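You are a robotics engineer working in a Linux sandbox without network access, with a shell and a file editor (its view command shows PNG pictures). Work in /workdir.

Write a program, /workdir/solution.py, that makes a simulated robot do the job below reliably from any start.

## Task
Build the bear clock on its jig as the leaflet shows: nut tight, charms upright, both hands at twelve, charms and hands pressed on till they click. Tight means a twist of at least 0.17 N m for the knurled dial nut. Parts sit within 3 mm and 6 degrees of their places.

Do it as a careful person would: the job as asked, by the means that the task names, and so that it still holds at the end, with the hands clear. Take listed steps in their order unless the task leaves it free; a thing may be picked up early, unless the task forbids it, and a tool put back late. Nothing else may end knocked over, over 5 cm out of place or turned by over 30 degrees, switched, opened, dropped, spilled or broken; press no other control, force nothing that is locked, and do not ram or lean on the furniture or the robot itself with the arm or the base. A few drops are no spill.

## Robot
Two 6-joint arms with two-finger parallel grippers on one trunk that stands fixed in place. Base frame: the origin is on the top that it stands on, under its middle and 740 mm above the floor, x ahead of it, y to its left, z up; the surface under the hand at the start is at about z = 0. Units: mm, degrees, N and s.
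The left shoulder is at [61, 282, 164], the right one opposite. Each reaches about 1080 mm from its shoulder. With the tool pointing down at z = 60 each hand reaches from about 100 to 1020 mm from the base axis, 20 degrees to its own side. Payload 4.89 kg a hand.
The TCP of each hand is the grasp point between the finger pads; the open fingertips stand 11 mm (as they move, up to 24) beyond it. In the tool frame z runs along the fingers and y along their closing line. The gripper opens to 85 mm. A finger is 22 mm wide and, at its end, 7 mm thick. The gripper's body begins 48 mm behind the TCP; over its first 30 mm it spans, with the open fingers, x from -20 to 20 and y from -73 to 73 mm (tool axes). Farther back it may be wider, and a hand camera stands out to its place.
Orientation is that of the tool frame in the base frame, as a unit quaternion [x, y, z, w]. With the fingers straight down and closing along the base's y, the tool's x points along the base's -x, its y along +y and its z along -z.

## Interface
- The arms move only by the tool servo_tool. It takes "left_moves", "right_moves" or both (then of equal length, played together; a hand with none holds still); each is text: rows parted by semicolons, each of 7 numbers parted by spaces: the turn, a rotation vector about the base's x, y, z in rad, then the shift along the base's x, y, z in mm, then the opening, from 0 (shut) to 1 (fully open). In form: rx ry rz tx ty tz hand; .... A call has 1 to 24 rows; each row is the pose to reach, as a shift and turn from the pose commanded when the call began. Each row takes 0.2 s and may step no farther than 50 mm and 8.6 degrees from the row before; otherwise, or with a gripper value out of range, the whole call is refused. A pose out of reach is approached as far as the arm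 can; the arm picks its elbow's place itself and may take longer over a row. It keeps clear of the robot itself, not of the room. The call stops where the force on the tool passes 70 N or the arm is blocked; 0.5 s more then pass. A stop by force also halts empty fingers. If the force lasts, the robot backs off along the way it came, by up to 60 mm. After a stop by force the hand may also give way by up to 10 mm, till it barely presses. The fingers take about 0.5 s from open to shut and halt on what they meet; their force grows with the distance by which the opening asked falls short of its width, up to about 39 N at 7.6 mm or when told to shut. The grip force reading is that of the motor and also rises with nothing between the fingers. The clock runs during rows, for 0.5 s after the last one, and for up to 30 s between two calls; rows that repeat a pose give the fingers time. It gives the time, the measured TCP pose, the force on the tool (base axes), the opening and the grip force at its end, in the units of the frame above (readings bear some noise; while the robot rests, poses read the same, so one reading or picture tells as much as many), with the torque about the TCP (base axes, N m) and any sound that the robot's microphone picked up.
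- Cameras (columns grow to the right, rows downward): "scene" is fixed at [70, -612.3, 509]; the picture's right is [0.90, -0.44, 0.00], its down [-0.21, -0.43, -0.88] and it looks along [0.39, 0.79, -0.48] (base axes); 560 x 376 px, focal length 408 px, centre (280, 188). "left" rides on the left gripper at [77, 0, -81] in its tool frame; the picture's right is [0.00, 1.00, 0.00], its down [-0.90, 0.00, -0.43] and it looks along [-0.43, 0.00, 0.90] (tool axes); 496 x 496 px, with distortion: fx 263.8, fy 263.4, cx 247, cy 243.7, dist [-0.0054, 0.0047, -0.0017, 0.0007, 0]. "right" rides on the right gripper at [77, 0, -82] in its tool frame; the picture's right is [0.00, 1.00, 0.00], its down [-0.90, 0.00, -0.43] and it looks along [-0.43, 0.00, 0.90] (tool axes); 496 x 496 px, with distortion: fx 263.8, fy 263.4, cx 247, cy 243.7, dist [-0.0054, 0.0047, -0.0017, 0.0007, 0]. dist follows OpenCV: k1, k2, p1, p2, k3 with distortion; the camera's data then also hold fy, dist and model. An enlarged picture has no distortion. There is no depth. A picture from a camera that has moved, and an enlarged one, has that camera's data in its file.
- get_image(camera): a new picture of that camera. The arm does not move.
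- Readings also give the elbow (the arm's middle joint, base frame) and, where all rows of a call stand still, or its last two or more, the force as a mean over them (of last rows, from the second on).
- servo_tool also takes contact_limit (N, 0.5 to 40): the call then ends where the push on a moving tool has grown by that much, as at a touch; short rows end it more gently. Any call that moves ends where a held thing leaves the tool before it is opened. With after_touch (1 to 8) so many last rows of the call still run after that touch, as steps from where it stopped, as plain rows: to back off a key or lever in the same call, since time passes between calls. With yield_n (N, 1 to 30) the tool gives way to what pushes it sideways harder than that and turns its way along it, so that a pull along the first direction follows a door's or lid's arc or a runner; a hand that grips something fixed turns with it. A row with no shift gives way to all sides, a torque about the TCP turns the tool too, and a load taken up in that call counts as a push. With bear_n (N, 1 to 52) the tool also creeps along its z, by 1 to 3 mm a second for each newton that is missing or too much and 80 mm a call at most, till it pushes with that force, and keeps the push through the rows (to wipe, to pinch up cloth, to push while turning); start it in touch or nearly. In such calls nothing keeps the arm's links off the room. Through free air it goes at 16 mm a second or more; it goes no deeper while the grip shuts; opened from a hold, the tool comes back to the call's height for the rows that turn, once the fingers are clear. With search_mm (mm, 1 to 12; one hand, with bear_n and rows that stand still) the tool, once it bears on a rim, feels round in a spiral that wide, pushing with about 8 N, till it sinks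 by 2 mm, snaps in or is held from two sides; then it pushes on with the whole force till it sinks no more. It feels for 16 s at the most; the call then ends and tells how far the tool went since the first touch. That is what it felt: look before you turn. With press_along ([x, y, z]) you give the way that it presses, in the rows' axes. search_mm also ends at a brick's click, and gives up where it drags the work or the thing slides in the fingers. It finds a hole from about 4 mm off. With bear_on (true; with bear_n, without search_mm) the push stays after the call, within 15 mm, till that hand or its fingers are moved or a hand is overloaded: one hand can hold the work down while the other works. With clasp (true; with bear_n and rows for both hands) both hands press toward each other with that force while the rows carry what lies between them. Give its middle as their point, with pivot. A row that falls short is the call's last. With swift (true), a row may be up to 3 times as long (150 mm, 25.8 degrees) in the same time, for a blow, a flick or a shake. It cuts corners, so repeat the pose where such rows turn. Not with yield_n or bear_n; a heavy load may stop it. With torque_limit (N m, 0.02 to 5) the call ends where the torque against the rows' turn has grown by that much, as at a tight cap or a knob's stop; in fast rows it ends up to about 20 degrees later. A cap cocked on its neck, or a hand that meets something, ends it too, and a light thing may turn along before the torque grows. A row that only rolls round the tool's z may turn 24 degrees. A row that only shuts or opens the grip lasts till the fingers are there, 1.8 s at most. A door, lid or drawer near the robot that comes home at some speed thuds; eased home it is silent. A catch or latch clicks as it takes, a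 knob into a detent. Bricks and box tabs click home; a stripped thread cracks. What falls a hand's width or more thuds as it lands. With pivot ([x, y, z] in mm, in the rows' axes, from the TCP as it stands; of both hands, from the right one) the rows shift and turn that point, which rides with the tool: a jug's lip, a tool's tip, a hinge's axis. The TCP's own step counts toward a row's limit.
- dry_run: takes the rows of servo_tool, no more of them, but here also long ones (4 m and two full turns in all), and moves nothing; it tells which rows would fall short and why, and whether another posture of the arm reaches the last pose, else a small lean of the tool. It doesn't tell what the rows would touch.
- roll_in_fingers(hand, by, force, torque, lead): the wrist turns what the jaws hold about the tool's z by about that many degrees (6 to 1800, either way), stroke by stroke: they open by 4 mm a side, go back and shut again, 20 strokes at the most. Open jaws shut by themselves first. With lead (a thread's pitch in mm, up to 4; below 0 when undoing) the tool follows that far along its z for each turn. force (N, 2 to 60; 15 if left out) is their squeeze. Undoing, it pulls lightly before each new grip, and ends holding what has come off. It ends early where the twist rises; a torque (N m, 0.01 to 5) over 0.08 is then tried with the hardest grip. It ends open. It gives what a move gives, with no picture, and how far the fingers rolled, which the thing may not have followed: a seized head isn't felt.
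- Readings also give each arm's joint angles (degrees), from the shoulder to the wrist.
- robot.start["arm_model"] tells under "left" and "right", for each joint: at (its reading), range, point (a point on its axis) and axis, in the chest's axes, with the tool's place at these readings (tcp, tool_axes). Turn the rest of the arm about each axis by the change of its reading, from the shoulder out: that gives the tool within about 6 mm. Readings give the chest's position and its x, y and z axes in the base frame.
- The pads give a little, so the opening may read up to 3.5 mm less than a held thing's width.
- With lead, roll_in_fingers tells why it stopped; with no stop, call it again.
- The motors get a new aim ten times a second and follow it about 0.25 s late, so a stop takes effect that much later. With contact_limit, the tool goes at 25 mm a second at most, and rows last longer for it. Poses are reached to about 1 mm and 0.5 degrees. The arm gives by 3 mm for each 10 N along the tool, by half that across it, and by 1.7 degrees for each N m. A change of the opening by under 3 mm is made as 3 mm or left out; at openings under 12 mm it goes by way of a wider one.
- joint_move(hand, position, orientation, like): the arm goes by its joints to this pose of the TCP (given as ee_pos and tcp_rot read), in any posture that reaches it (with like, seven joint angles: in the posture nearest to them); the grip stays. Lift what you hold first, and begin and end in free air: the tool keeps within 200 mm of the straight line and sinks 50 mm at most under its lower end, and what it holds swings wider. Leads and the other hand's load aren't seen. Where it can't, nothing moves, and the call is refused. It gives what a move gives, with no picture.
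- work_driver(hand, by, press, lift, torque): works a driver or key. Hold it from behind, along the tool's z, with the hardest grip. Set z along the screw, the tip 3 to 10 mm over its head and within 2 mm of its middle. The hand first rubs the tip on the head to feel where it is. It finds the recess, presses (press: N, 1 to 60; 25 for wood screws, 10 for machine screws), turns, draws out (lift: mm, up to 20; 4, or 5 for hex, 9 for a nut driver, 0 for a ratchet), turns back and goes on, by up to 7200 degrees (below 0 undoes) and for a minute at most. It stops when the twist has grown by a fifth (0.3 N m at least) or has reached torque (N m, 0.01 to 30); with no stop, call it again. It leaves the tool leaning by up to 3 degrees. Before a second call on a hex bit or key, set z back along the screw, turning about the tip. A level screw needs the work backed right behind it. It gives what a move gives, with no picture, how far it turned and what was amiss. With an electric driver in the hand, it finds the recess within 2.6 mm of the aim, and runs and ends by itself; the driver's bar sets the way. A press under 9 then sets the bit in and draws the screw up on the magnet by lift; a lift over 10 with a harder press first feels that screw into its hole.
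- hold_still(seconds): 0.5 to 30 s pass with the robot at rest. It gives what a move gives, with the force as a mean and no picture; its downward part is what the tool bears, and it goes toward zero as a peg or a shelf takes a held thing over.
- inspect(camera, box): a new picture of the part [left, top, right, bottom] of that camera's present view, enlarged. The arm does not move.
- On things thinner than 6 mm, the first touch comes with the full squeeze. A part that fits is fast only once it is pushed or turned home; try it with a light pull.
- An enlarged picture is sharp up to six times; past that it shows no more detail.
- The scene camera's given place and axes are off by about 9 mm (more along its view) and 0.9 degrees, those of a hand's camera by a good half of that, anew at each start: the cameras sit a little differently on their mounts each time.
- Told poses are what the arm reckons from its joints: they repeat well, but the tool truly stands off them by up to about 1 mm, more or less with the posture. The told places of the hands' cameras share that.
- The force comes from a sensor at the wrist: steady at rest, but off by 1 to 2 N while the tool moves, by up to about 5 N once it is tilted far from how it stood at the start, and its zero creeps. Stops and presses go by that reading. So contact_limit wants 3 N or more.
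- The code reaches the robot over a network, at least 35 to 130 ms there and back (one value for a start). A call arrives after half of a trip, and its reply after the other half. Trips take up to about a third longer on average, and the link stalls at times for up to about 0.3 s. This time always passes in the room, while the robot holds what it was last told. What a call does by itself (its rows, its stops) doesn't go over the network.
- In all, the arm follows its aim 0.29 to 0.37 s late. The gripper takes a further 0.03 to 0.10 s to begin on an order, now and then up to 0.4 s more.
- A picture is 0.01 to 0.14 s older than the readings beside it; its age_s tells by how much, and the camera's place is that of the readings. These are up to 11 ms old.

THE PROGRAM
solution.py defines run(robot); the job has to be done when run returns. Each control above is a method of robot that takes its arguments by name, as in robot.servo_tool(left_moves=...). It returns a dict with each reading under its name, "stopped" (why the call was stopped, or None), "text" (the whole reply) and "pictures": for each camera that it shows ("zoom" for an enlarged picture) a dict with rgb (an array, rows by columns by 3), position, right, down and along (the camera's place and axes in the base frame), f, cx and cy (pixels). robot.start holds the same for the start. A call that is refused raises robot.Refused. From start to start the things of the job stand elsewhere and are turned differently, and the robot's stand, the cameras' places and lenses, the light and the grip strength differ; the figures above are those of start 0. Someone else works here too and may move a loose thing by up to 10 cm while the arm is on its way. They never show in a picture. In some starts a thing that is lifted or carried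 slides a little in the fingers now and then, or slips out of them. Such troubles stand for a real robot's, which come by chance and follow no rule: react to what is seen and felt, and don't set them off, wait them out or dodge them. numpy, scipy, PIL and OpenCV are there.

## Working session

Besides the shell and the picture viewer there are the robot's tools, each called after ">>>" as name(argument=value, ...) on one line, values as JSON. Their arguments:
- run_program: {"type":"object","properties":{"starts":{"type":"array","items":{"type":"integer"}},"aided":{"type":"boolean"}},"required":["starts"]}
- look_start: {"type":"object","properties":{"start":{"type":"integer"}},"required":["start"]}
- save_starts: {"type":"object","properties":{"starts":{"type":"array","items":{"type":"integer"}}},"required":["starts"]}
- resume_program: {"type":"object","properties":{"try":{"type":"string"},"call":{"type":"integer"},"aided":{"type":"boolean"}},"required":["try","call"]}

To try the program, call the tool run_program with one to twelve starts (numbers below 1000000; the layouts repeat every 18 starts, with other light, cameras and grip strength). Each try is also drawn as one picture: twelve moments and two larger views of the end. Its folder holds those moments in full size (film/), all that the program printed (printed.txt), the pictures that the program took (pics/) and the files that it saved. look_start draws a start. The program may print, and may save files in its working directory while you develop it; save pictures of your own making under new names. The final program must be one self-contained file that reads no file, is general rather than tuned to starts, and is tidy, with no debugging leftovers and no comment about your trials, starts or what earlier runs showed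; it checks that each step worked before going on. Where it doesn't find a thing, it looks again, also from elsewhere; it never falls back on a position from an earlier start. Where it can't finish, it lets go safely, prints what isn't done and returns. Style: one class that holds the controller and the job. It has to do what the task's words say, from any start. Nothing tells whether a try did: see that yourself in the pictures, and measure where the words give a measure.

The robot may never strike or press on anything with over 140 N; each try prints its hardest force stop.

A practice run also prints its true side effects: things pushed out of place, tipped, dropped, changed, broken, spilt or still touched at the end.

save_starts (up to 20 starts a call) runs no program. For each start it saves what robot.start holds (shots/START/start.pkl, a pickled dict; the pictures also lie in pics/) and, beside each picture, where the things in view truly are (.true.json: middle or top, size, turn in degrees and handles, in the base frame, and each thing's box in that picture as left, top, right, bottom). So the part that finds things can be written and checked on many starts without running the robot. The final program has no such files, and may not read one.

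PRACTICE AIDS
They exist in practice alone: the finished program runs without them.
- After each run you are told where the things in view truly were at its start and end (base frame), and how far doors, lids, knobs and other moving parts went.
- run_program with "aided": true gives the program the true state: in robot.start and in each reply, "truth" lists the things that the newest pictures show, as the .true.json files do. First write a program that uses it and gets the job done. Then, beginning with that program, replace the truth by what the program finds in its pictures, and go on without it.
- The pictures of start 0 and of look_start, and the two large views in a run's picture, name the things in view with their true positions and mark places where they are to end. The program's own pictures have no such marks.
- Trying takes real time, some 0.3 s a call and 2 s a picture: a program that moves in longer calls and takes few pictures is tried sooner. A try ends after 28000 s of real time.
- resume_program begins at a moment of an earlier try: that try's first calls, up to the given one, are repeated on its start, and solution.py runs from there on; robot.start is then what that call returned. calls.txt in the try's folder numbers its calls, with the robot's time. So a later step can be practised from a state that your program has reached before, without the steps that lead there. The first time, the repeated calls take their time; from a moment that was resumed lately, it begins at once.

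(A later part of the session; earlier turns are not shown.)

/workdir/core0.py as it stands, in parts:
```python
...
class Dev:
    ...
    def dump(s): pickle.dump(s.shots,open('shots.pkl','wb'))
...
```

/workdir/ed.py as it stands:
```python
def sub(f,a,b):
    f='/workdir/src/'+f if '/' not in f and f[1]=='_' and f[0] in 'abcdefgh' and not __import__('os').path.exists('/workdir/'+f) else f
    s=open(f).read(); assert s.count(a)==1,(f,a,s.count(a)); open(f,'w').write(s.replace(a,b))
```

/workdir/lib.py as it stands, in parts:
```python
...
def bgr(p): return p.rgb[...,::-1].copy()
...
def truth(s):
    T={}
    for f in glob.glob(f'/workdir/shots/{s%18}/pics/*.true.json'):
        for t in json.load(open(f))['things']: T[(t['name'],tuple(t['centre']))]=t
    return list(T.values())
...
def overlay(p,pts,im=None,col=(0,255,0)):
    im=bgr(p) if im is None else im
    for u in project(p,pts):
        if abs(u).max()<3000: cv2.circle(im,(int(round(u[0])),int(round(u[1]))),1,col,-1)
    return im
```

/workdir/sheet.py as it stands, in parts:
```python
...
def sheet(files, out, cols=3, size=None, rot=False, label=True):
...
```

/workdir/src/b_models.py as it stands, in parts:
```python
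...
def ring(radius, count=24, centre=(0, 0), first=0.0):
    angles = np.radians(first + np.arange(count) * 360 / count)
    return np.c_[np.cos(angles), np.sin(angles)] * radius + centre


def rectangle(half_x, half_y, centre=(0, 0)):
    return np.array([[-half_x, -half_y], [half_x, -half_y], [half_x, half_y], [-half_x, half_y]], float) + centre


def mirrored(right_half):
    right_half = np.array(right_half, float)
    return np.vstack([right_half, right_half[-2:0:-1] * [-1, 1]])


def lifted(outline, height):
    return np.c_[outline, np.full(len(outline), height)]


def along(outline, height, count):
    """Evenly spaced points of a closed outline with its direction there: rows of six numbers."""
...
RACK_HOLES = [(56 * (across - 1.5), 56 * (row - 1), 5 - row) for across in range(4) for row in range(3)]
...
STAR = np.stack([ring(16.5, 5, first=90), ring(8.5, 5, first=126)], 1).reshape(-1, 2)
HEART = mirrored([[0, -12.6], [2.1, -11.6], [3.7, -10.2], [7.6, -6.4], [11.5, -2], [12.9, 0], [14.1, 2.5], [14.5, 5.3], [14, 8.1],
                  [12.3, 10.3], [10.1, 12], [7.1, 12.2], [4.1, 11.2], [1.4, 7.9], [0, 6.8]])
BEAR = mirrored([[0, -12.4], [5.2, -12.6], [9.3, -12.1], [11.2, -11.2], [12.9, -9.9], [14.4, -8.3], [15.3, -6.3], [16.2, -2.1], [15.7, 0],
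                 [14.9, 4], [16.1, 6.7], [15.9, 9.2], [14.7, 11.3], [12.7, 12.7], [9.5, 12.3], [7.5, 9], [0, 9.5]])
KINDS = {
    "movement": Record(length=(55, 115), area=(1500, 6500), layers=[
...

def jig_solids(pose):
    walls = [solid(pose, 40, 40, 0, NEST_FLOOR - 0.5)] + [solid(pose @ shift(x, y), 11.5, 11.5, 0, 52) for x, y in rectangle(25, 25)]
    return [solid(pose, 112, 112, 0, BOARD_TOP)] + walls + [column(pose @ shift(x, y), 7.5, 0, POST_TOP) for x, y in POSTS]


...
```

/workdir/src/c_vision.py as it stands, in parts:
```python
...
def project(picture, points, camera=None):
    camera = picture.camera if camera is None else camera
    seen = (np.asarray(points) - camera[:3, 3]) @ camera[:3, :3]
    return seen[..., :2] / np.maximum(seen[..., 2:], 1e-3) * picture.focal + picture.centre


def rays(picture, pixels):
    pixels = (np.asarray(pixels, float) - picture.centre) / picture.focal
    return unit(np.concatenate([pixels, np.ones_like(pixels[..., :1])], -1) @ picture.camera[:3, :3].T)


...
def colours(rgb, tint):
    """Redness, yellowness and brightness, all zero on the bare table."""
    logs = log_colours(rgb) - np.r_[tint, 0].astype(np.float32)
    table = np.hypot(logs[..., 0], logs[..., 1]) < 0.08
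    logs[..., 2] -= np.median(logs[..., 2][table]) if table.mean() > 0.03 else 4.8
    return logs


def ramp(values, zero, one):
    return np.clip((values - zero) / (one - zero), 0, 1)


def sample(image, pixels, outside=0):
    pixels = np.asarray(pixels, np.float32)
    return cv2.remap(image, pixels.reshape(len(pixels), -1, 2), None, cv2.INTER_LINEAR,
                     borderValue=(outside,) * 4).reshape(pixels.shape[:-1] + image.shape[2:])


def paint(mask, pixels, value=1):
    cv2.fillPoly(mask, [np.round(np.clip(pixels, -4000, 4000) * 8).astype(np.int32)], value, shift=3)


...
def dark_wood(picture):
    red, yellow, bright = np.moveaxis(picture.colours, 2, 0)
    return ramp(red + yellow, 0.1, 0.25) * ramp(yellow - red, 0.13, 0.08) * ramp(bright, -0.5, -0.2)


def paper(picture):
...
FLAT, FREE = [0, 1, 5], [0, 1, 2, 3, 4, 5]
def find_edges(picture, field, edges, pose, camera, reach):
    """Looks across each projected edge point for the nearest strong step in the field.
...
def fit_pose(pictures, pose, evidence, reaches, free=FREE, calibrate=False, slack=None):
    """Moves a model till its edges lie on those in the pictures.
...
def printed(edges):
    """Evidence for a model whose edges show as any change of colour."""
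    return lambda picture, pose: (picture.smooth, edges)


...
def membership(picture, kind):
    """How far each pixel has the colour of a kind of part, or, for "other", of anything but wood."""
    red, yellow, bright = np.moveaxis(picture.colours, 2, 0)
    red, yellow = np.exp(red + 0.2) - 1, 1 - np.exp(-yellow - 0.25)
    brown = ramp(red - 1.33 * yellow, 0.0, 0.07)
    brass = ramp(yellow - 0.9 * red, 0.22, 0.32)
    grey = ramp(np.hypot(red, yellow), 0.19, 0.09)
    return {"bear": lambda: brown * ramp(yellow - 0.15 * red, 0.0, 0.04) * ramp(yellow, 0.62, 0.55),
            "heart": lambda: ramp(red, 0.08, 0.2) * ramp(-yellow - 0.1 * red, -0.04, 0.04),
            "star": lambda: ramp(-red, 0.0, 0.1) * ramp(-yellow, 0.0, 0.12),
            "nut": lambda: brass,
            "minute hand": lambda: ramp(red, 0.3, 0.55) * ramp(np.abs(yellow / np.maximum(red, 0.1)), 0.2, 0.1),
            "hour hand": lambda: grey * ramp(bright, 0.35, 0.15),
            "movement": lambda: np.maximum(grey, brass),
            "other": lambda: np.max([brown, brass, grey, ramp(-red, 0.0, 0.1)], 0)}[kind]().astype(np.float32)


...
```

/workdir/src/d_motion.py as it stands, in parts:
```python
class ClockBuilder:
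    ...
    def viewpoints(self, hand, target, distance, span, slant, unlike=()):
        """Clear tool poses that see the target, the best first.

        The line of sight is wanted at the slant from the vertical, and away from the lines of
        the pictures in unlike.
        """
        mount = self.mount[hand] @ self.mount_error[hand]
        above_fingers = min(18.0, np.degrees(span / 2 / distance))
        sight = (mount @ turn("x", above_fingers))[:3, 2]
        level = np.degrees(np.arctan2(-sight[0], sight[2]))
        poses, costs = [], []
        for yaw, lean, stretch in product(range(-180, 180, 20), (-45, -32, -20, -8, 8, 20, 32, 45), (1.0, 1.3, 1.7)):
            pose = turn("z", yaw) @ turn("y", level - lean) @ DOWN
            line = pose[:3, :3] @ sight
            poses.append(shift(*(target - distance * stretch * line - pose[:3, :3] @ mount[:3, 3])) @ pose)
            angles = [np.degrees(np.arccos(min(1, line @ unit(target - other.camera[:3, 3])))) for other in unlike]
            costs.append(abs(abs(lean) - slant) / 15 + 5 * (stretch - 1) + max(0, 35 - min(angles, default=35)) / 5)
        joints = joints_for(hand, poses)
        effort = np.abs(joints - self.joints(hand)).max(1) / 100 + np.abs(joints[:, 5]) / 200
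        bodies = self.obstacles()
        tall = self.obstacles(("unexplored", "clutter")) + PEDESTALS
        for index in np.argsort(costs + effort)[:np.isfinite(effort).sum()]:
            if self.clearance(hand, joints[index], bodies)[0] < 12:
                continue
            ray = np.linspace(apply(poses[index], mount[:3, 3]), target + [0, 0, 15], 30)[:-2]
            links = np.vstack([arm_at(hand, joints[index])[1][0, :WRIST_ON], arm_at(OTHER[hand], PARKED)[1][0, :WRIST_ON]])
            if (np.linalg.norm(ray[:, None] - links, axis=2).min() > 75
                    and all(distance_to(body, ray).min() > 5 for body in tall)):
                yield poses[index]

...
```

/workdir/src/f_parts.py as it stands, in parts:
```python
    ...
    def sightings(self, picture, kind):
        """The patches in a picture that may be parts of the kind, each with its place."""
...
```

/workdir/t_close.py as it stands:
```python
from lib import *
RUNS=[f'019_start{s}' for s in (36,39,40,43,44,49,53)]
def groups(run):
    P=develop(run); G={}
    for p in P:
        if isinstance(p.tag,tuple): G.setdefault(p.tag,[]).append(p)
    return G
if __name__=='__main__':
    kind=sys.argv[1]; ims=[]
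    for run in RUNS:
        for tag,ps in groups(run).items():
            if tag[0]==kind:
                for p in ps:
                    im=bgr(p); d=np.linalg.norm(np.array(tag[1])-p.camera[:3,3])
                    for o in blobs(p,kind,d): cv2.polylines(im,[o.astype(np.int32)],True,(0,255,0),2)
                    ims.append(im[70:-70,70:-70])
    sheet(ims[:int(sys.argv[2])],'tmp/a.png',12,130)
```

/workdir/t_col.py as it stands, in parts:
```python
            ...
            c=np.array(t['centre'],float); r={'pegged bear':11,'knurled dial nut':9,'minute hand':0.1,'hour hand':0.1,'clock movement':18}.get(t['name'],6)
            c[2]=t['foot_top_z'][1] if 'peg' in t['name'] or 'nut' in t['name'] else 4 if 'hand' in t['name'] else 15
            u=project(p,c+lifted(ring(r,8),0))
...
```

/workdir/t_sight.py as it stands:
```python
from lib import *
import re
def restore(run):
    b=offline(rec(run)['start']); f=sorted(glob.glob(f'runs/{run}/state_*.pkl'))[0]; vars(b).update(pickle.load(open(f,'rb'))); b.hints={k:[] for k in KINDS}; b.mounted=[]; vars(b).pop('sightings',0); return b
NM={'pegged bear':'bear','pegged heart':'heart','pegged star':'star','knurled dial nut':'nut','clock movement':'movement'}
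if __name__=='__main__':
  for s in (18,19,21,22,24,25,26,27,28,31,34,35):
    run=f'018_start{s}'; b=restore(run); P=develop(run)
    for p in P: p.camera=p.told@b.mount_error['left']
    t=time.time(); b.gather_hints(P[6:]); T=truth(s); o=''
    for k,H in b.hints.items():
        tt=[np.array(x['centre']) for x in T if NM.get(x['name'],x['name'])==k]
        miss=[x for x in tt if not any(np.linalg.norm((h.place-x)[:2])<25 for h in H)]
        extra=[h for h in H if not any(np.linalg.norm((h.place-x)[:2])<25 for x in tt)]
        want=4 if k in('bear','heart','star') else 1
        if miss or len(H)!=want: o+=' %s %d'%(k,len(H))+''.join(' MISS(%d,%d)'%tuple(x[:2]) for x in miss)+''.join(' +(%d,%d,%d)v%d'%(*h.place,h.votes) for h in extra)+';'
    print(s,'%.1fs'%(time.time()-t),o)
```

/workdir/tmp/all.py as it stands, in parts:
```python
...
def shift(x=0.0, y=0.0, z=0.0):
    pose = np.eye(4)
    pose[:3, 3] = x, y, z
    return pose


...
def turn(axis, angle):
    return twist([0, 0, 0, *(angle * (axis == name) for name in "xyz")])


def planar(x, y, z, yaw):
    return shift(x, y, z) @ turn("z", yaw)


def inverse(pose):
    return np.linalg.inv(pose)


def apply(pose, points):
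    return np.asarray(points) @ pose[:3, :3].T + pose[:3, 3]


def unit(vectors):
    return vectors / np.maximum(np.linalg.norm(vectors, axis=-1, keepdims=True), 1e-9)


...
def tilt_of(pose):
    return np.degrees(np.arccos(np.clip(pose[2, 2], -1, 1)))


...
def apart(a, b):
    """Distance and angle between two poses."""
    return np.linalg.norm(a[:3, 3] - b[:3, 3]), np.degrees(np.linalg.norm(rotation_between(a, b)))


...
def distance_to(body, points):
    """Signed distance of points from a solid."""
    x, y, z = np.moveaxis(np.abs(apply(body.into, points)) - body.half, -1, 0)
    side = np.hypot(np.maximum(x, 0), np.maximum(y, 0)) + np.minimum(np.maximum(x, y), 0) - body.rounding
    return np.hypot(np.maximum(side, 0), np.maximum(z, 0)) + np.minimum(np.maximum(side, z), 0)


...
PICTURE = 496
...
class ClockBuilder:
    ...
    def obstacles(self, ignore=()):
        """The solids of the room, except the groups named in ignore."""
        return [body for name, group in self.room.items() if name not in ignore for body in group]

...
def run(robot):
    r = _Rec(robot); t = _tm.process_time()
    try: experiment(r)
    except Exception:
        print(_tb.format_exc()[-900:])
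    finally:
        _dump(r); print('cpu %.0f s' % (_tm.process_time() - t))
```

View /workdir/tmp/a.png

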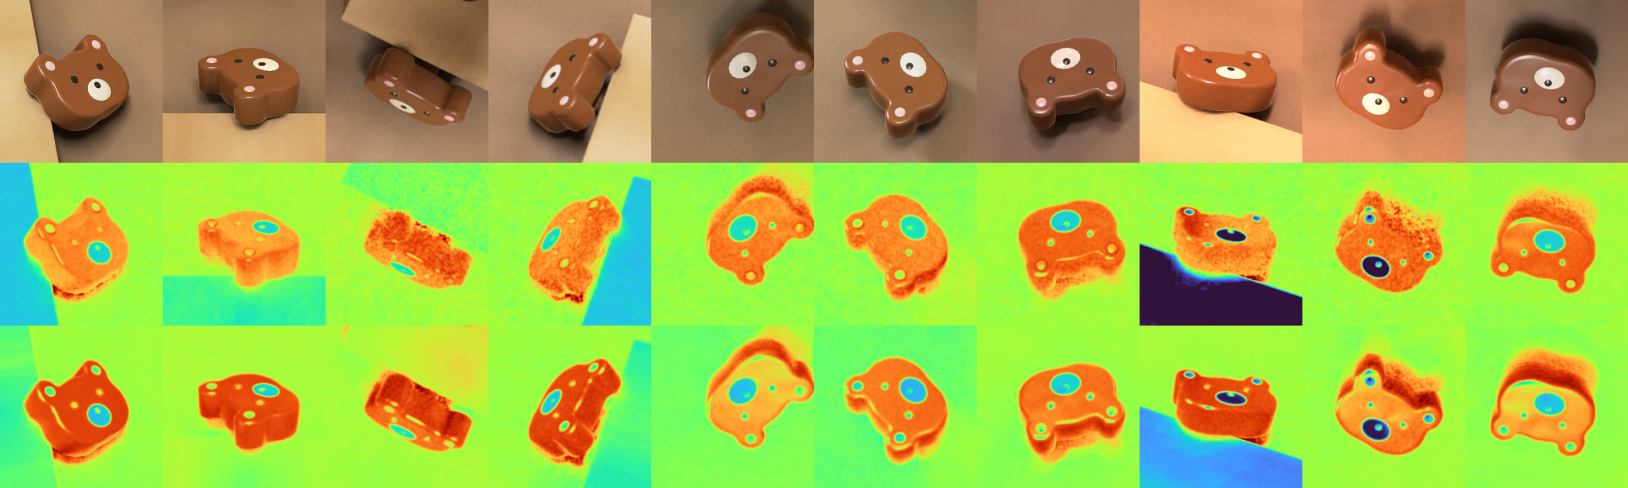

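```bash
cd /workdir; python3 - <<'E'
from ed import sub
sub('/workdir/src/c_vision.py','''    red, yellow, bright = np.moveaxis(picture.colours, 2, 0)
    red, yellow = np.exp(red + 0.2) - 1, 1 - np.exp(-yellow - 0.25)
    brown = ramp(red - 1.33 * yellow, 0.0, 0.07)
''','''    red, yellow, bright = np.moveaxis(picture.colours, 2, 0)
    brown = ramp(red - 0.5 * yellow, 0.06, 0.15) * ramp(bright, -1.7, -1.2)
    red, yellow = np.exp(red + 0.2) - 1, 1 - np.exp(-yellow - 0.25)
''')
sub('/workdir/src/c_vision.py',"brown * ramp(yellow - 0.15 * red, 0.0, 0.04) * ramp(yellow, 0.62, 0.55)","brown * ramp(yellow - 0.15 * red, 0.0, 0.04) * ramp(bright + 2 * yellow, 1.2, 1.0)")
s=open('src/b_models.py').read()
a=s.index('KINDS = {'); b=s.index('def jig_solids')
s=s[:a]+'''

def part_model(layers, length, area, bevel=0.0, period=360, printed=()):
    edges = []
    for outline, low, high in layers:
        count = int(np.linalg.norm(outline - np.roll(outline, 1, 0), axis=1).sum() / (1.6 if length[1] > 50 else 1.0))
        edges += [along(outline, low, count), along(outline, high, count)]
        edges += [[[x, y, z, 0, 0, 1] for x, y in outline] for z in np.arange(low + 0.7, high, 1.4)]
    corners = np.vstack([lifted(outline, z) for outline, *heights in layers for z in heights])
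    return Record(layers=layers, length=length, area=area, bevel=bevel, period=period, corners=corners,
                  edges=np.vstack(edges), printed=np.reshape(printed, (-1, 6)), middle=np.array([0, 0, np.mean(layers[0][1:])]))


KINDS = {
    "movement": part_model([(rectangle(28, 28), 0, 15), (rectangle(11, 11, (0, 39)), 0, 2), (rectangle(6.8, 6.8), 15, 22.5),
                            (ring(5, 16), 22.5, 35), (ring(3, 12), 35, 45), (ring(1.75, 8), 45, 53)], (55, 115), (1500, 6500)),
    "nut": part_model([(ring(12.2, 36), 0, 10)], (19, 36), (180, 800), period=1),
    "bear": part_model([(BEAR, 7.5, 17), (ring(4.8, 16), 0, 7.5)], (22, 48), (220, 1400)),
    "heart": part_model([(HEART, 7.5, 17), (ring(3.8, 16), 0, 7.5)], (20, 44), (200, 1200)),
    "star": part_model([(STAR, 7.5, 17), (ring(2.8, 16), 0, 7.5)], (20, 44), (200, 1200), period=72),
    "hour hand": part_model([(ring(8, 28), 0, 9), (mirrored([[0, 0], [1.7, 0], [5.5, 35.6], [0, 50]]), 2, 4)], (38, 70), (250, 800)),
    "minute hand": part_model([(ring(8, 28), 0, 12), (mirrored([[0, 0], [1.7, 0], [3.5, 50], [0, 68]]), 2, 4)], (45, 92), (250, 900))}


'''+s[b:]
open('src/b_models.py','w').write(s)
open('src/c_vision.py','a').write('''

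def silhouette(picture, kind, pose):
    """The mask of a part's core, which lacks the bevel."""
    mask = np.zeros((PICTURE, PICTURE), np.uint8)
    for outline, *heights in KINDS[kind].layers:
        bottom, top = (project(picture, apply(pose, lifted(outline, z))) for z in heights)
        for face in [bottom, top, *np.stack([bottom, top, np.roll(top, 1, 0), np.roll(bottom, 1, 0)], 1)]:
            paint(mask, face, 255)
    return mask


def contour_edges(picture, kind, pose):
    """The edge points of a part that form its contour in the picture, each with the outside on its left."""
    model, mask = KINDS[kind], silhouette(picture, kind, pose)
    pixels = project(picture, apply(pose, model.edges[:, :3]))
    normals = unit(project(picture, apply(pose, model.edges[:, :3] + 0.1 * model.edges[:, 3:])) - pixels)[:, ::-1] * [-1, 1]
    behind, ahead = sample(mask, pixels[:, None] + np.array([[-1.6], [1.6]]) * normals[:, None]).T / 255
    edges = np.c_[model.edges[:, :3], model.edges[:, 3:] * np.sign(behind - ahead)[:, None]][np.abs(behind - ahead) > 0.6]
    sight = edges[:, :3] - apply(inverse(pose), picture.camera[:3, 3])
    edges[:, :3] += model.bevel * unit(np.cross(sight, edges[:, 3:]))
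    return edges


def fit_part(pictures, kind, pose, reaches=(4, 2.5, 1.5), slack=None):
    """Fits a part to its colour, then to the sharp edges there. Returns the pose and a merit up to 1."""
    model, centring = KINDS[kind], shift(*KINDS[kind].middle)
    fields = {id(picture): cv2.GaussianBlur(membership(picture, kind), (0, 0), 1.2) for picture in pictures}

    def coloured(picture, centred):
        return fields[id(picture)], contour_edges(picture, kind, centred @ inverse(centring)) - np.r_[model.middle, 0, 0, 0]

    def sharp(picture, centred):
        facing = (picture.camera[:3, 3] - centred[:3, 3]) @ centred[:3, 2] > 0
        return picture.smooth, np.vstack([coloured(picture, centred)[1], model.printed[:None if facing else 0] - np.r_[model.middle, 0, 0, 0]])

    free = FREE[:5] if model.period == 1 else FREE
    slack = [50, 50, 50, 40, 40, 40] if slack is None else slack
    centred = fit_pose(pictures, pose @ centring, coloured, reaches, free, slack=slack)[0] if reaches else pose @ centring
    centred, agreement, _ = fit_pose(pictures, centred, sharp, (1.0, 0.6, 0.4), free, slack=slack)
    pose = centred @ inverse(centring)
    shown = np.concatenate([fields[id(picture)][(silhouette(picture, kind, pose) > 0) & (picture.robot == 0)] for picture in pictures])
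    return pose, agreement * ramp(shown.mean() if len(shown) else 0.0, 0.1, 0.45)


def attitudes(period):
    """Rotations that cover all ways in which a part can lie."""
    leans = [(0, 1), (15, 6), (31, 12), (46, 16), (68, 16), (90, 20), (115, 14), (140, 10), (165, 4), (180, 1)]
    return Rotation.from_euler("ZXZ", [(bearing, lean, yaw - bearing) for lean, count in leans[:6 if period == 1 else None]
                                       for bearing in np.arange(count) * 360 / count for yaw in range(0, period, 12)], degrees=True).as_matrix()


def guess_poses(views, kind, near):
    """Poses of a part with how badly its hull then misses the patches (mm); views are (picture, outline)."""
    directions, reaches = [], []
    for picture, outline in views:
        eye = picture.camera[:3, 3]
        sight = unit(near - eye)
        across = unit(np.cross(sight, picture.camera[:3, 0]))
        lines = rays(picture, outline)
        directions.append(ring(1, 24) @ [across, np.cross(sight, across)])
        reaches.append(((eye + lines * ((near - eye) @ sight) / (lines @ sight)[:, None] - near) @ directions[-1].T).max(0))
    directions, model = np.vstack(directions), KINDS[kind]
    turns = attitudes(model.period)
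    missing = np.concatenate(reaches) - (model.corners - model.middle).dot(np.einsum("nij,ki->njk", turns, directions)).max(0) - model.bevel
    offsets = missing @ np.linalg.pinv(directions, 0.05).T
    poses = np.tile(np.eye(4), (len(turns), 1, 1))
    poses[:, :3, :3], poses[:, :3, 3] = turns, near + offsets - turns @ model.middle
    return poses, np.abs(missing - offsets @ directions.T).mean(1)
''')
open('src/f_parts.py','a').write('''
    def unrest(self, kind, pose):
        """By how many mm a part in this pose would float above its support or stick in it."""
        holes = [apply(self.rack, [x, y, 7]) for x, y, _ in RACK_HOLES] if self.rack is not None else []
        if tilt_of(pose) < 12 and any(np.linalg.norm(hole - pose[:3, 3]) < 4 for hole in holes):
            return 0.0
        corners = apply(pose, KINDS[kind].corners)
        gap = min(distance_to(body, corners).min() for body in self.obstacles(("clutter", "unexplored", "movement", "walls", "mast")))
        return max(0.0, abs(gap - KINDS[kind].bevel) - 1.5)

    def recognise(self, kind, views, near):
        """The pose of the part whose patches the views show, and a merit up to 1."""
        pictures = [picture for picture, _ in views]
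        poses, misses = guess_poses(views, kind, near)
        misses += 0.15 * (1 - poses[:, 2, 2])
        likely = np.argsort(misses)[:80]
        likely = likely[np.argsort([misses[index] + 0.06 * self.unrest(kind, poses[index]) for index in likely])]
        tried, best = [], (None, 0.0)
        for guess in poses[likely]:
            if len(tried) < 10 and best[1] < 0.7 and all(apart(guess, other)[1] > 24 for other in tried):
                pose, merit = fit_part(pictures, kind, guess)
                merit -= 0.03 * self.unrest(kind, pose)
                tried.append(guess)
                best = max(best, (pose, merit), key=lambda found: found[1])
        self.tried = len(tried)  #dev
        return best
''')
E
cat > t_fit.py <<'E'
from t_close import *
from t_sight import restore,NM
def draw(p,kind,T,crop=70):
    im=bgr(p)
    if T is not None: overlay(p,apply(T,contour_edges(p,kind,T)[:,:3]),im)
    return im[crop:-crop,crop:-crop]
def work(run,kinds):
    b=restore(run); TT=truth(int(run.split('start')[1])); out=[]
    for (kind,at),ps in groups(run).items():
        if kind not in kinds: continue
        at=np.array(at); views=[]; t=time.time()
        for p in ps:
            S=b.sightings(p,kind)
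            if S: s=min(S,key=lambda s:np.linalg.norm(s.place-at)); views.append((p,s.outline)); near=s.place
        T,m=b.recognise(kind,views,near) if views else (None,0)
        tr=[x for x in TT if NM.get(x['name'],x['name'])==kind and np.linalg.norm(np.array(x['centre'])[:2]-at[:2])<28]
        out.append(dict(run=run,kind=kind,at=at,T=T,m=m,n=len(views),tried=getattr(b,'tried',0),t=time.time()-t,tr=tr[0] if tr else None,calls=[p.call for p in ps],ims=[cv2.resize(draw(p,kind,T),(180,180),interpolation=cv2.INTER_AREA) for p in ps]))
    return out
if __name__=='__main__':
    import multiprocessing as mp
    cv2.setNumThreads(1)
    kinds=sys.argv[1].split(',') if len(sys.argv)>1 else list(KINDS)
    with mp.Pool(2) as pool: R=sum(pool.starmap(work,[(r,kinds) for r in RUNS]),[])
    pickle.dump(R,open('tmp/fits_%s.pkl'%('all' if len(sys.argv)<2 else kinds[0]),'wb')); bad=[]
    for k in kinds:
        o=[]
        for r in R:
            if r['kind']!=k: continue
            tl=tilt_of(r['T']) if r['T'] is not None else -1
            want=r['tr']['tilt'] if r['tr'] else None
            wrong=want is not None and abs(tl-want)>6
            o.append('%.2f%s%s'%(r['m'],'' if want is not None else '?','!(%d/%d)'%(tl,want) if wrong else ''))
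            if wrong or r['m']<0.45: bad+=(r['ims']+r['ims'])[:2]
        print(k,'%.1fs'%np.mean([r['t'] for r in R if r['kind']==k]),' '.join(o))
    if bad: sheet(bad[:48],'tmp/a.png',8)
E
export OMP_NUM_THREADS=1; time python3 t_fit.py
```

```text
movement nans 
nut 0.6s 0.51!(36/0) 0.30!(37/0) 0.40!(34/0) 0.52!(39/0) 0.61!(7/0) 0.52!(35/0) 0.41!(31/0)
bear 0.8s 0.68 0.38!(35/0) 0.37!(27/0) 0.36!(156/0) 0.37!(32/0) 0.49 0.00? 0.59 0.65 0.47!(10/0) 0.31!(32/0) 0.00? 0.00? 0.50!(7/0) 0.37!(12/0) 0.42? 0.46!(34/0) 0.55!(11/0) 0.57 0.68 0.51!(6/0) 0.15? 0.11? 0.66 0.60 0.64 0.57 0.59 0.35!(35/0) 0.51
heart 0.7s 0.71 0.75 0.48!(27/0) 0.42!(25/0) 0.48!(36/0) 0.48 0.49 0.44!(13/0) 0.52 0.57? 0.54? 0.50!(22/0) 0.62 0.37!(29/0) 0.28? 0.34? 0.66 0.40!(11/0) 0.39!(28/0) 0.56 0.58!(35/0) 0.54 0.37!(45/39) 0.38!(25/0) 0.50!(140/36) 0.47!(28/0) 0.54!(145/31)
star 0.6s 0.72 0.57 0.54 0.50!(146/32) 0.55 0.56 0.53 0.52!(145/32) 0.41? 0.48!(7/0) 0.51 0.41!(146/32) 0.52? 0.47 0.61 0.56? 0.73!(178/0) 0.42 0.43 0.67 0.64 0.58 0.68 0.69 0.40 0.44 0.41 0.53
hour hand 0.5s 0.69 0.77!(11/0) 0.80 0.54!(174/0) 0.76 0.57!(13/0)
minute hand 0.7s 0.46? 0.61? 0.61 0.66 0.53? 0.41? 0.40?
numpy/_core/fromnumeric.py:3860: RuntimeWarning: Mean of empty slice.
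  return _methods._mean(a, axis=axis, dtype=dtype,
numpy/_core/_methods.py:144: RuntimeWarning: invalid value encountered in scalar divide
  ret = ret.dtype.type(ret / rcount)

real	0m47.675s
user	1m20.015s
sys	0m2.534s
```

View /workdir/tmp/a.png

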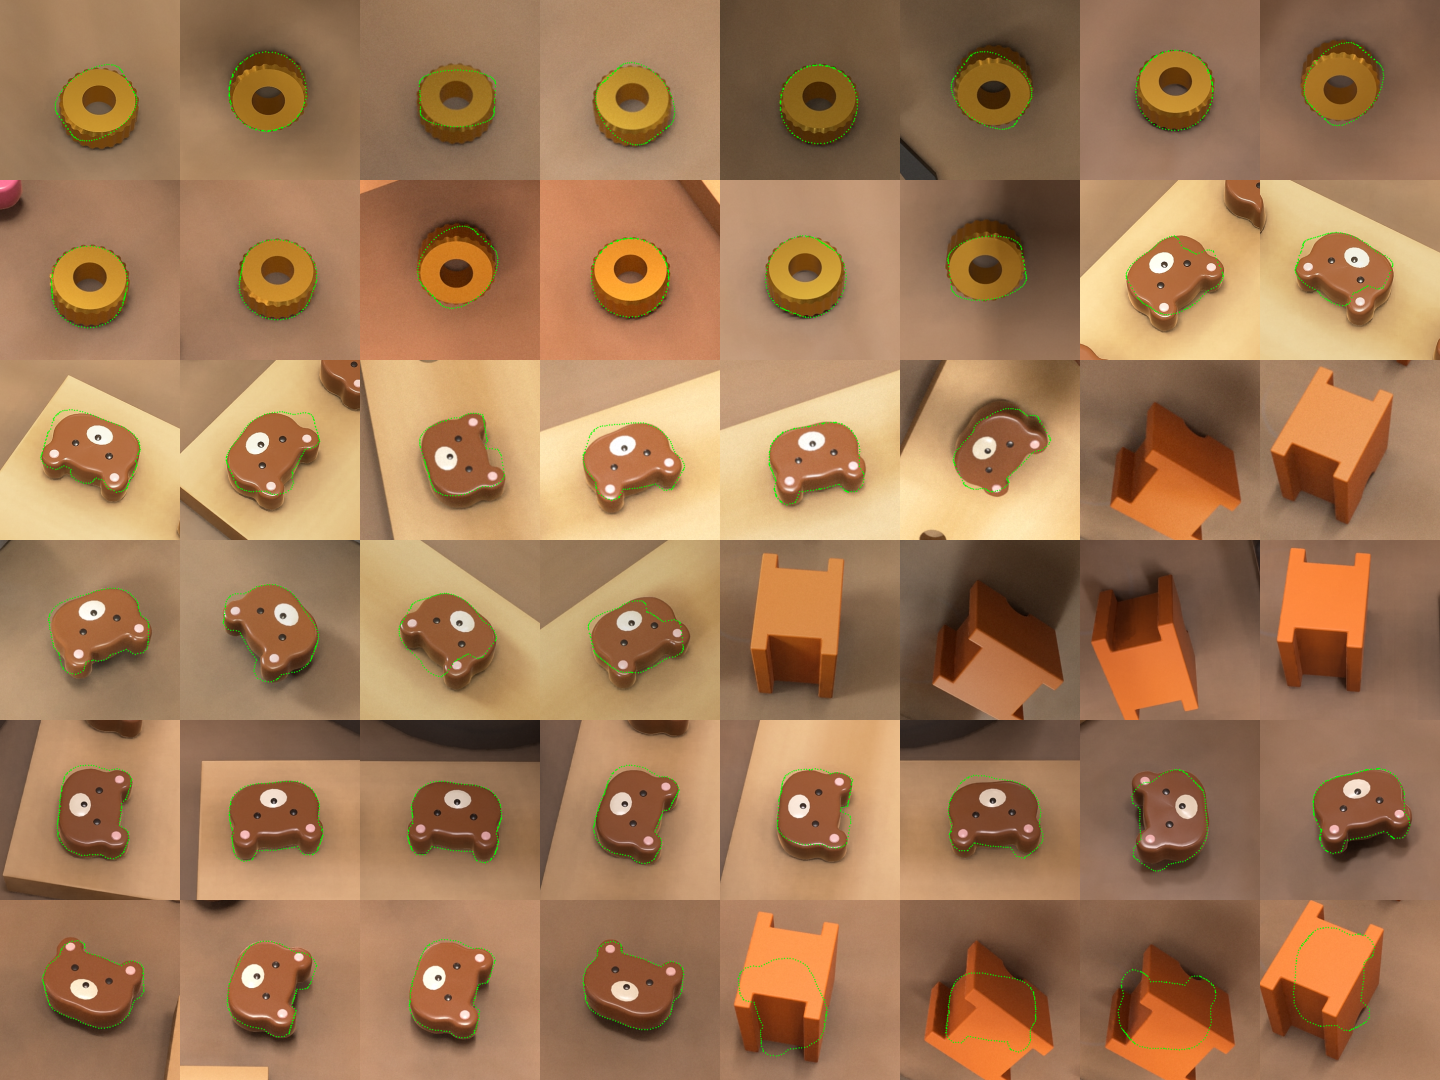

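```bash
cd /workdir; cat > t_hue.py <<'E'
from t_close import *
G=[(tag[0],p) for run in RUNS[:3] for tag,g in groups(run).items() for p in g]
ims=[]
for k,ii in (('heart',(2,5,11)),('star',(2,7,12)),('bear',(4,9,17)),('hour hand',(0,3)),('minute hand',(1,))):
    ps=[p for kk,p in G if kk==k]
    for i in ii:
        p=ps[i]; c=np.round(project(p,p.target)).astype(int) if 'hand' not in k else (248,248); h=135 if 'hand' not in k else 180
        ims.append(cv2.resize(bgr(p)[c[1]-h:c[1]+h,c[0]-h:c[0]+h],(330,330),interpolation=cv2.INTER_CUBIC))
sheet(ims,'tmp/a.png',4)
E
python3 t_hue.py
```

```text
(no output)
```

View /workdir/tmp/a.png

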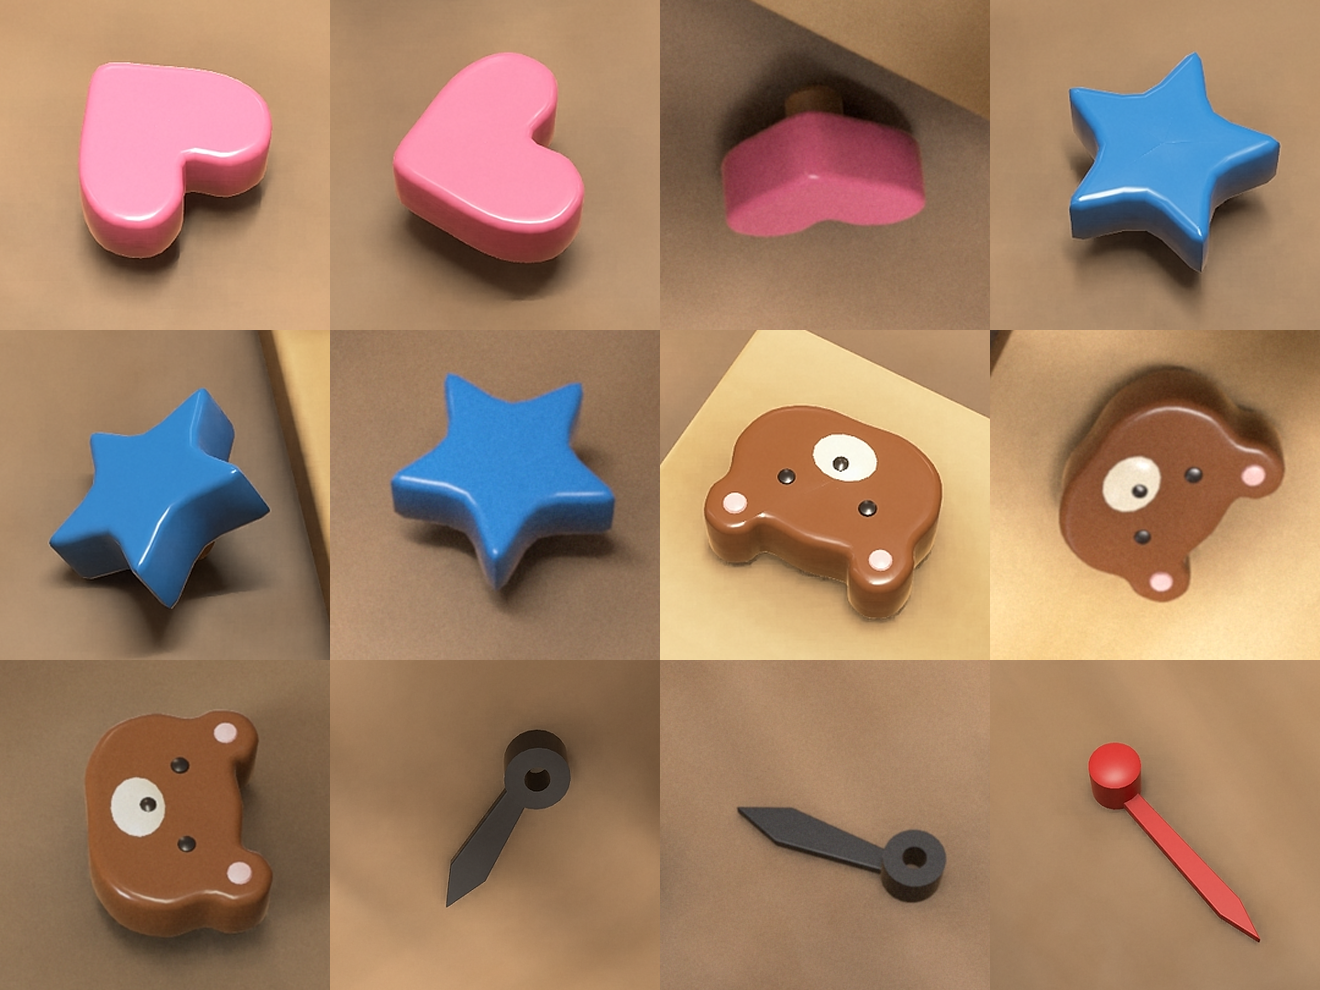

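```bash
cd /workdir; python3 - <<'E'
from ed import sub
from lib import truth
print({t['name']:(t['size'],t['foot_top_z']) for s in (4,16) for t in truth(s) if t['tilt']==0})
sub('/workdir/src/c_vision.py',"brown * ramp(yellow - 0.15 * red, 0.0, 0.04) * ramp(bright + 2 * yellow, 1.2, 1.0)","brown * ramp(yellow - 0.15 * red, 0.0, 0.04)")
sub('/workdir/src/c_vision.py','''    edges = np.c_[model.edges[:, :3], model.edges[:, 3:] * np.sign(behind - ahead)[:, None]][np.abs(behind - ahead) > 0.6]
    sight = edges[:, :3] - apply(inverse(pose), picture.camera[:3, 3])
    edges[:, :3] += model.bevel * unit(np.cross(sight, edges[:, 3:]))
    return edges
''','''    return np.c_[model.edges[:, :3], model.edges[:, 3:] * np.sign(behind - ahead)[:, None]][np.abs(behind - ahead) > 0.6]
''')
sub('/workdir/src/c_vision.py','''    """The mask of a part's core, which lacks the bevel."""\n''','')
sub('/workdir/src/c_vision.py',".max(0) - model.bevel",".max(0)")
sub('/workdir/src/f_parts.py',"abs(gap - KINDS[kind].bevel)","abs(gap)")
sub('/workdir/src/f_parts.py',"corners = apply(pose, KINDS[kind].corners)","corners = apply(pose, KINDS[kind].hull)")
sub('/workdir/src/b_models.py',"def part_model(layers, length, area, bevel=0.0, period=360, printed=()):","def part_model(layers, length, area, peg=0.0, period=360, printed=()):")
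sub('/workdir/src/b_models.py',"area=area, bevel=bevel, period=period, corners=corners,","area=area, period=period, corners=corners,\n                  hull=np.vstack([corners, lifted(ring(peg, 8), 0)]),")
sub('/workdir/src/b_models.py',"[(BEAR, 7.5, 17), (ring(4.8, 16), 0, 7.5)], (22, 48), (220, 1400))","[(BEAR, 7.5, 16.3)], (22, 48), (220, 1400), 4.8)")
sub('/workdir/src/b_models.py',"[(HEART, 7.5, 17), (ring(3.8, 16), 0, 7.5)], (20, 44), (200, 1200))","[(HEART, 7.5, 16.3)], (20, 44), (200, 1200), 3.8)")
sub('/workdir/src/b_models.py',"[(STAR, 7.5, 17), (ring(2.8, 16), 0, 7.5)], (20, 44), (200, 1200), period=72)","[(STAR, 7.5, 16.3)], (20, 44), (200, 1200), 2.8, 72)")
sub('/workdir/src/d_motion.py','self.obstacles(("unexplored", "clutter"))','self.obstacles(("unexplored", "clutter", "movement"))')
E
cat > m_shape.py <<'E'
from t_close import *
from t_sight import restore,NM
import lib
def upright(kind):
    out=[]
    for run in RUNS:
        b=restore(run); TT=truth(int(run.split('start')[1]))
        for (k,at),ps in groups(run).items():
            tr=[x for x in TT if NM.get(x['name'],x['name'])==kind and np.linalg.norm(np.array(x['centre'])[:2]-np.array(at)[:2])<28]
            if k!=kind or len(ps)<2 or (tr and tr[0]['tilt']>0) or (not tr and 'minute' not in kind): continue
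            views=[]
            for p in ps:
                S=b.sightings(p,kind)
                if S: s=min(S,key=lambda s:np.linalg.norm(s.place-at)); views.append((p,s.outline)); near=s.place
            if len(views)<2: continue
            poses,miss=guess_poses(views,kind,near); up=np.where(poses[:,2,2]>0.999)[0]; up=up[np.argsort(miss[up])][:6]
            T,m=max((fit_part(ps,kind,poses[i],slack=[50,50,50,.01,.01,40]) for i in up),key=lambda r:r[1])
            for p in ps: p.colours=p.colours.astype(np.float32)
            out.append([ps,T,m,b,tr])
    return out
def refit(kind,D,make,x0,reg,rounds=5):
    x=np.array(x0,float)
    for it in range(rounds):
        KINDS[kind]=make(x); obs=[]
        for d in D:
            d[1],d[2]=fit_part(d[0],kind,d[1],(1.5,) if it<2 else (),slack=[50,50,50,.01,.01,40])
            if d[2]<0.4: continue
            for p in d[0]:
                e=contour_edges(p,kind,d[1]); pts,pix,nor,ok=find_edges(p,p.smooth,e,d[1],p.camera,5 if it<2 else 3)
                idx=[int(np.argmin(np.abs(KINDS[kind].edges[:,:3]-q).sum(1))) for q in pts[ok]]
                obs.append((p,d[1],np.array(idx,int),pix[ok],nor[ok],len(obs)//2))
        E0=KINDS[kind].edges[:,:3]; N=len(obs)//2
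        def res(v):
            E=edge_points(make(v[:len(x)]),make(x)); o=[]
            for p,T,idx,pix,nor,i in obs:
                c=v[len(x)+4*i:][:4]; o.append(((project(p,apply(T@planar(*c),E[idx]))-pix)*nor).sum(1))
            return np.concatenate(o+[reg(v[:len(x)]),v[len(x):]*3])
        r=least_squares(res,np.r_[x,np.zeros(4*N)],loss='cauchy',f_scale=0.8,max_nfev=6,diff_step=None,x_scale=1.0)
        x=r.x[:len(x)]; print(it,'merit',np.round(np.percentile([d[2] for d in D],[10,50,90]),2),'mad px %.2f'%np.median(np.abs(r.fun)))
    KINDS[kind]=make(x); return x
def edge_points(m,ref):
    out=[]
    for (o,lo,hi),(o0,lo0,hi0) in zip(m.layers,ref.layers):
        count=int(np.linalg.norm(o0-np.roll(o0,1,0),axis=1).sum()/(1.6 if m.length[1]>50 else 1.0))
        out+=[along(o,lo,count)[:,:3],along(o,hi,count)[:,:3]]+[lifted(o,z) for z in np.arange(lo0+0.7,hi0,1.4)]
    return np.vstack(out)
def resample(half,n):
    half=np.array(half,float); L=np.r_[0,np.cumsum(np.linalg.norm(np.diff(half,axis=0),axis=1))]; t=np.linspace(0,L[-1],n)
    return np.c_[np.interp(t,L,half[:,0]),np.interp(t,L,half[:,1])]
if __name__=='__main__':
    kind=sys.argv[1]; M=KINDS[kind]; D=upright(kind); print(len(D),np.round([d[2] for d in D],2))
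    if kind in('bear','heart'):
        full=M.layers[0][0]; half=resample(full[:len(full)//2+1],26 if kind=='bear' else 20); t=unit(np.gradient(half,axis=0)); nor=t[:,::-1]*[1,-1]; nor[0]=0,-1; nor[-1]=0,1
        make=lambda v:part_model([(mirrored(half+nor*v[1:,None]),v[0],16.3)],M.length,M.area)
        x=refit(kind,D,make,np.r_[7.5,np.zeros(len(half))],lambda v:np.diff(v[1:],2)*0.7,6)
        h=half+nor*x[1:,None]; print('low',x[0],np.round(h,2).tolist())
    if kind=='star':
        def so(v):
            one=np.array([[v[1],v[2]],[0,v[3]],[-v[1],v[2]],[-v[4]*np.sin(np.radians(31)),v[4]*np.cos(np.radians(31))],[-v[4]*np.sin(np.radians(41)),v[4]*np.cos(np.radians(41))]])
            return np.vstack([one@turn('z',72*k)[:2,:2].T for k in range(5)])
        x=refit(kind,D,lambda v:part_model([(so(v),v[0],16.3)],M.length,M.area,2.8,72),[7.5,0.8,15.3,16.1,9.0],lambda v:[(v[1]-0.8)*30]); print(x)
    print('z',np.round([d[1][2,3] for d in D],1))
    pickle.dump([(d[1],d[2],[(p.call) for p in d[0]],d[3].rack,d[4]) for d in D],open(f'tmp/up_{kind}.pkl','wb'))
    if kind=='bear':
        xs=np.arange(-18,18,0.08); acc=[]
        for z in (16.5,17,17.5,18):
            g=np.stack([*np.meshgrid(xs,-xs),np.full((len(xs),)*2,z)],2)
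            acc.append(np.mean([sample(p.smooth,project(p,apply(d[1],g))) for d in D if d[2]>0.55 for p in d[0]],0))
        print([cv2.Laplacian(cv2.GaussianBlur(a[150:350,120:330,2],(0,0),2),cv2.CV_32F).std() for a in acc]); np.save('tmp/bearface.npy',acc)
        cv2.imwrite('tmp/a.png',np.hstack(acc[1:3])[...,::-1])
E
export OMP_NUM_THREADS=1; (python3 m_shape.py heart; python3 m_shape.py star) > tmp/o1 2>&1 & python3 m_shape.py bear; wait; cat tmp/o1
```

```text
{'clock movement': ([56.0, 78.0, 53.0], [0.0, 53.0]), 'bear dial': ([216.0, 222.0, 9.0], [60.0, 69.0]), 'knurled dial nut': ([25.0, 25.0, 10.0], [0.0, 10.0]), 'pegged bear': ([32.0, 26.0, 17.0], [0.0, 17.0]), 'pegged heart': ([29.0, 24.0, 17.0], [0.0, 17.0]), 'pegged star': ([31.0, 29.0, 17.0], [0.0, 17.0]), 'hour hand': ([16.0, 58.0, 9.0], [0.0, 9.0]), 'minute hand': ([16.0, 77.0, 12.0], [0.0, 13.0]), 'leaflet': ([420.0, 193.0, 265.0], [0.0, 265.0]), 'thumb nut': ([28.0, 28.0, 14.0], [0.0, 14.0])}
21 [0.67 0.71 0.57 0.55 0.68 0.63 0.55 0.43 0.49 0.5  0.47 0.57 0.53 0.71 0.6  0.71 0.67 0.55 0.57 0.46 0.52]
0 merit [0.47 0.57 0.72] mad px 0.74
1 merit [0.47 0.59 0.77] mad px 0.73
2 merit [0.48 0.58 0.78] mad px 0.59
3 merit [0.49 0.6  0.78] mad px 0.58
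4 merit [0.49 0.6  0.77] mad px 0.58
5 merit [0.49 0.58 0.77] mad px 0.58
low 7.810181932557298 [[0.0, -13.2], [2.1, -13.32], [4.28, -13.42], [6.47, -13.28], [8.64, -12.72], [10.67, -11.83], [12.51, -10.63], [14.07, -9.07], [15.09, -7.16], [15.73, -5.1], [16.04, -2.97], [15.83, -0.9], [15.15, 1.14], [14.9, 3.3], [15.86, 5.2], [16.01, 7.3], [15.63, 9.35], [14.47, 11.03], [12.78, 11.84], [11.01, 12.11], [9.3, 11.53], [7.83, 10.09], [6.55, 8.22], [4.21, 8.38], [2.09, 8.79], [0.0, 8.92]]
z [ 6.3  6.3  6.7  6.9  0.3  0.5  1.3  9.   9.   9.1 -1.4  0.8 -0.1 -0.1  0.4 -0.5  0.4  1.1  1.8  8.  -0. ]
[np.float32(0.522605), np.float32(0.77462745), np.float32(0.75006413), np.float32(0.5164295)]
15 [0.78 0.76 0.57 0.53 0.75 0.59 0.5  0.61 0.55 0.54 0.71 0.66 0.53 0.61 0.45]
0 merit [0.52 0.57 0.72] mad px 0.58
1 merit [0.52 0.6  0.75] mad px 0.57
2 merit [0.54 0.61 0.76] mad px 0.37
3 merit [0.54 0.59 0.75] mad px 0.36
4 merit [0.52 0.58 0.76] mad px 0.37
5 merit [0.51 0.57 0.76] mad px 0.37
low 7.781775158941659 [[0.0, -12.62], [2.22, -11.76], [3.95, -10.14], [5.59, -8.47], [7.27, -6.83], [8.94, -5.19], [10.54, -3.48], [12.05, -1.67], [13.29, 0.35], [14.14, 2.55], [14.51, 4.87], [14.37, 7.24], [13.17, 9.23], [11.5, 10.83], [9.59, 12.06], [7.26, 12.11], [5.04, 11.47], [3.19, 10.19], [1.83, 8.26], [0.0, 6.74]]
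z [-0.5 -1.1  0.2  0.6 -0.4  0.7  2.2  1.8  0.8 -0.8 -0.4 -0.   0.3  7.5  1.9]
20 [0.79 0.65 0.55 0.57 0.65 0.57 0.59 0.63 0.56 0.67 0.69 0.47 0.42 0.65 0.64 0.7  0.71 0.45 0.48 0.45]
0 merit [0.46 0.65 0.74] mad px 0.60
1 merit [0.47 0.67 0.78] mad px 0.63
2 merit [0.5  0.66 0.76] mad px 0.51
3 merit [0.46 0.65 0.77] mad px 0.49
4 merit [0.47 0.65 0.78] mad px 0.49
[ 7.95  0.87 15.26 16.14  8.99]
z [-0.4  0.2  0.8 -0.2  0.5 -0.1  2.1  2.3  1.3  1.3 -0.5  1.6  0.6 -0.5  1.3 -0.3  0.2  1.4  1.1  1.4][ WARN:0@36.304] global loadsave.cpp:1063 imwrite_ Unsupported depth image for selected encoder is fallbacked to CV_8U.
```

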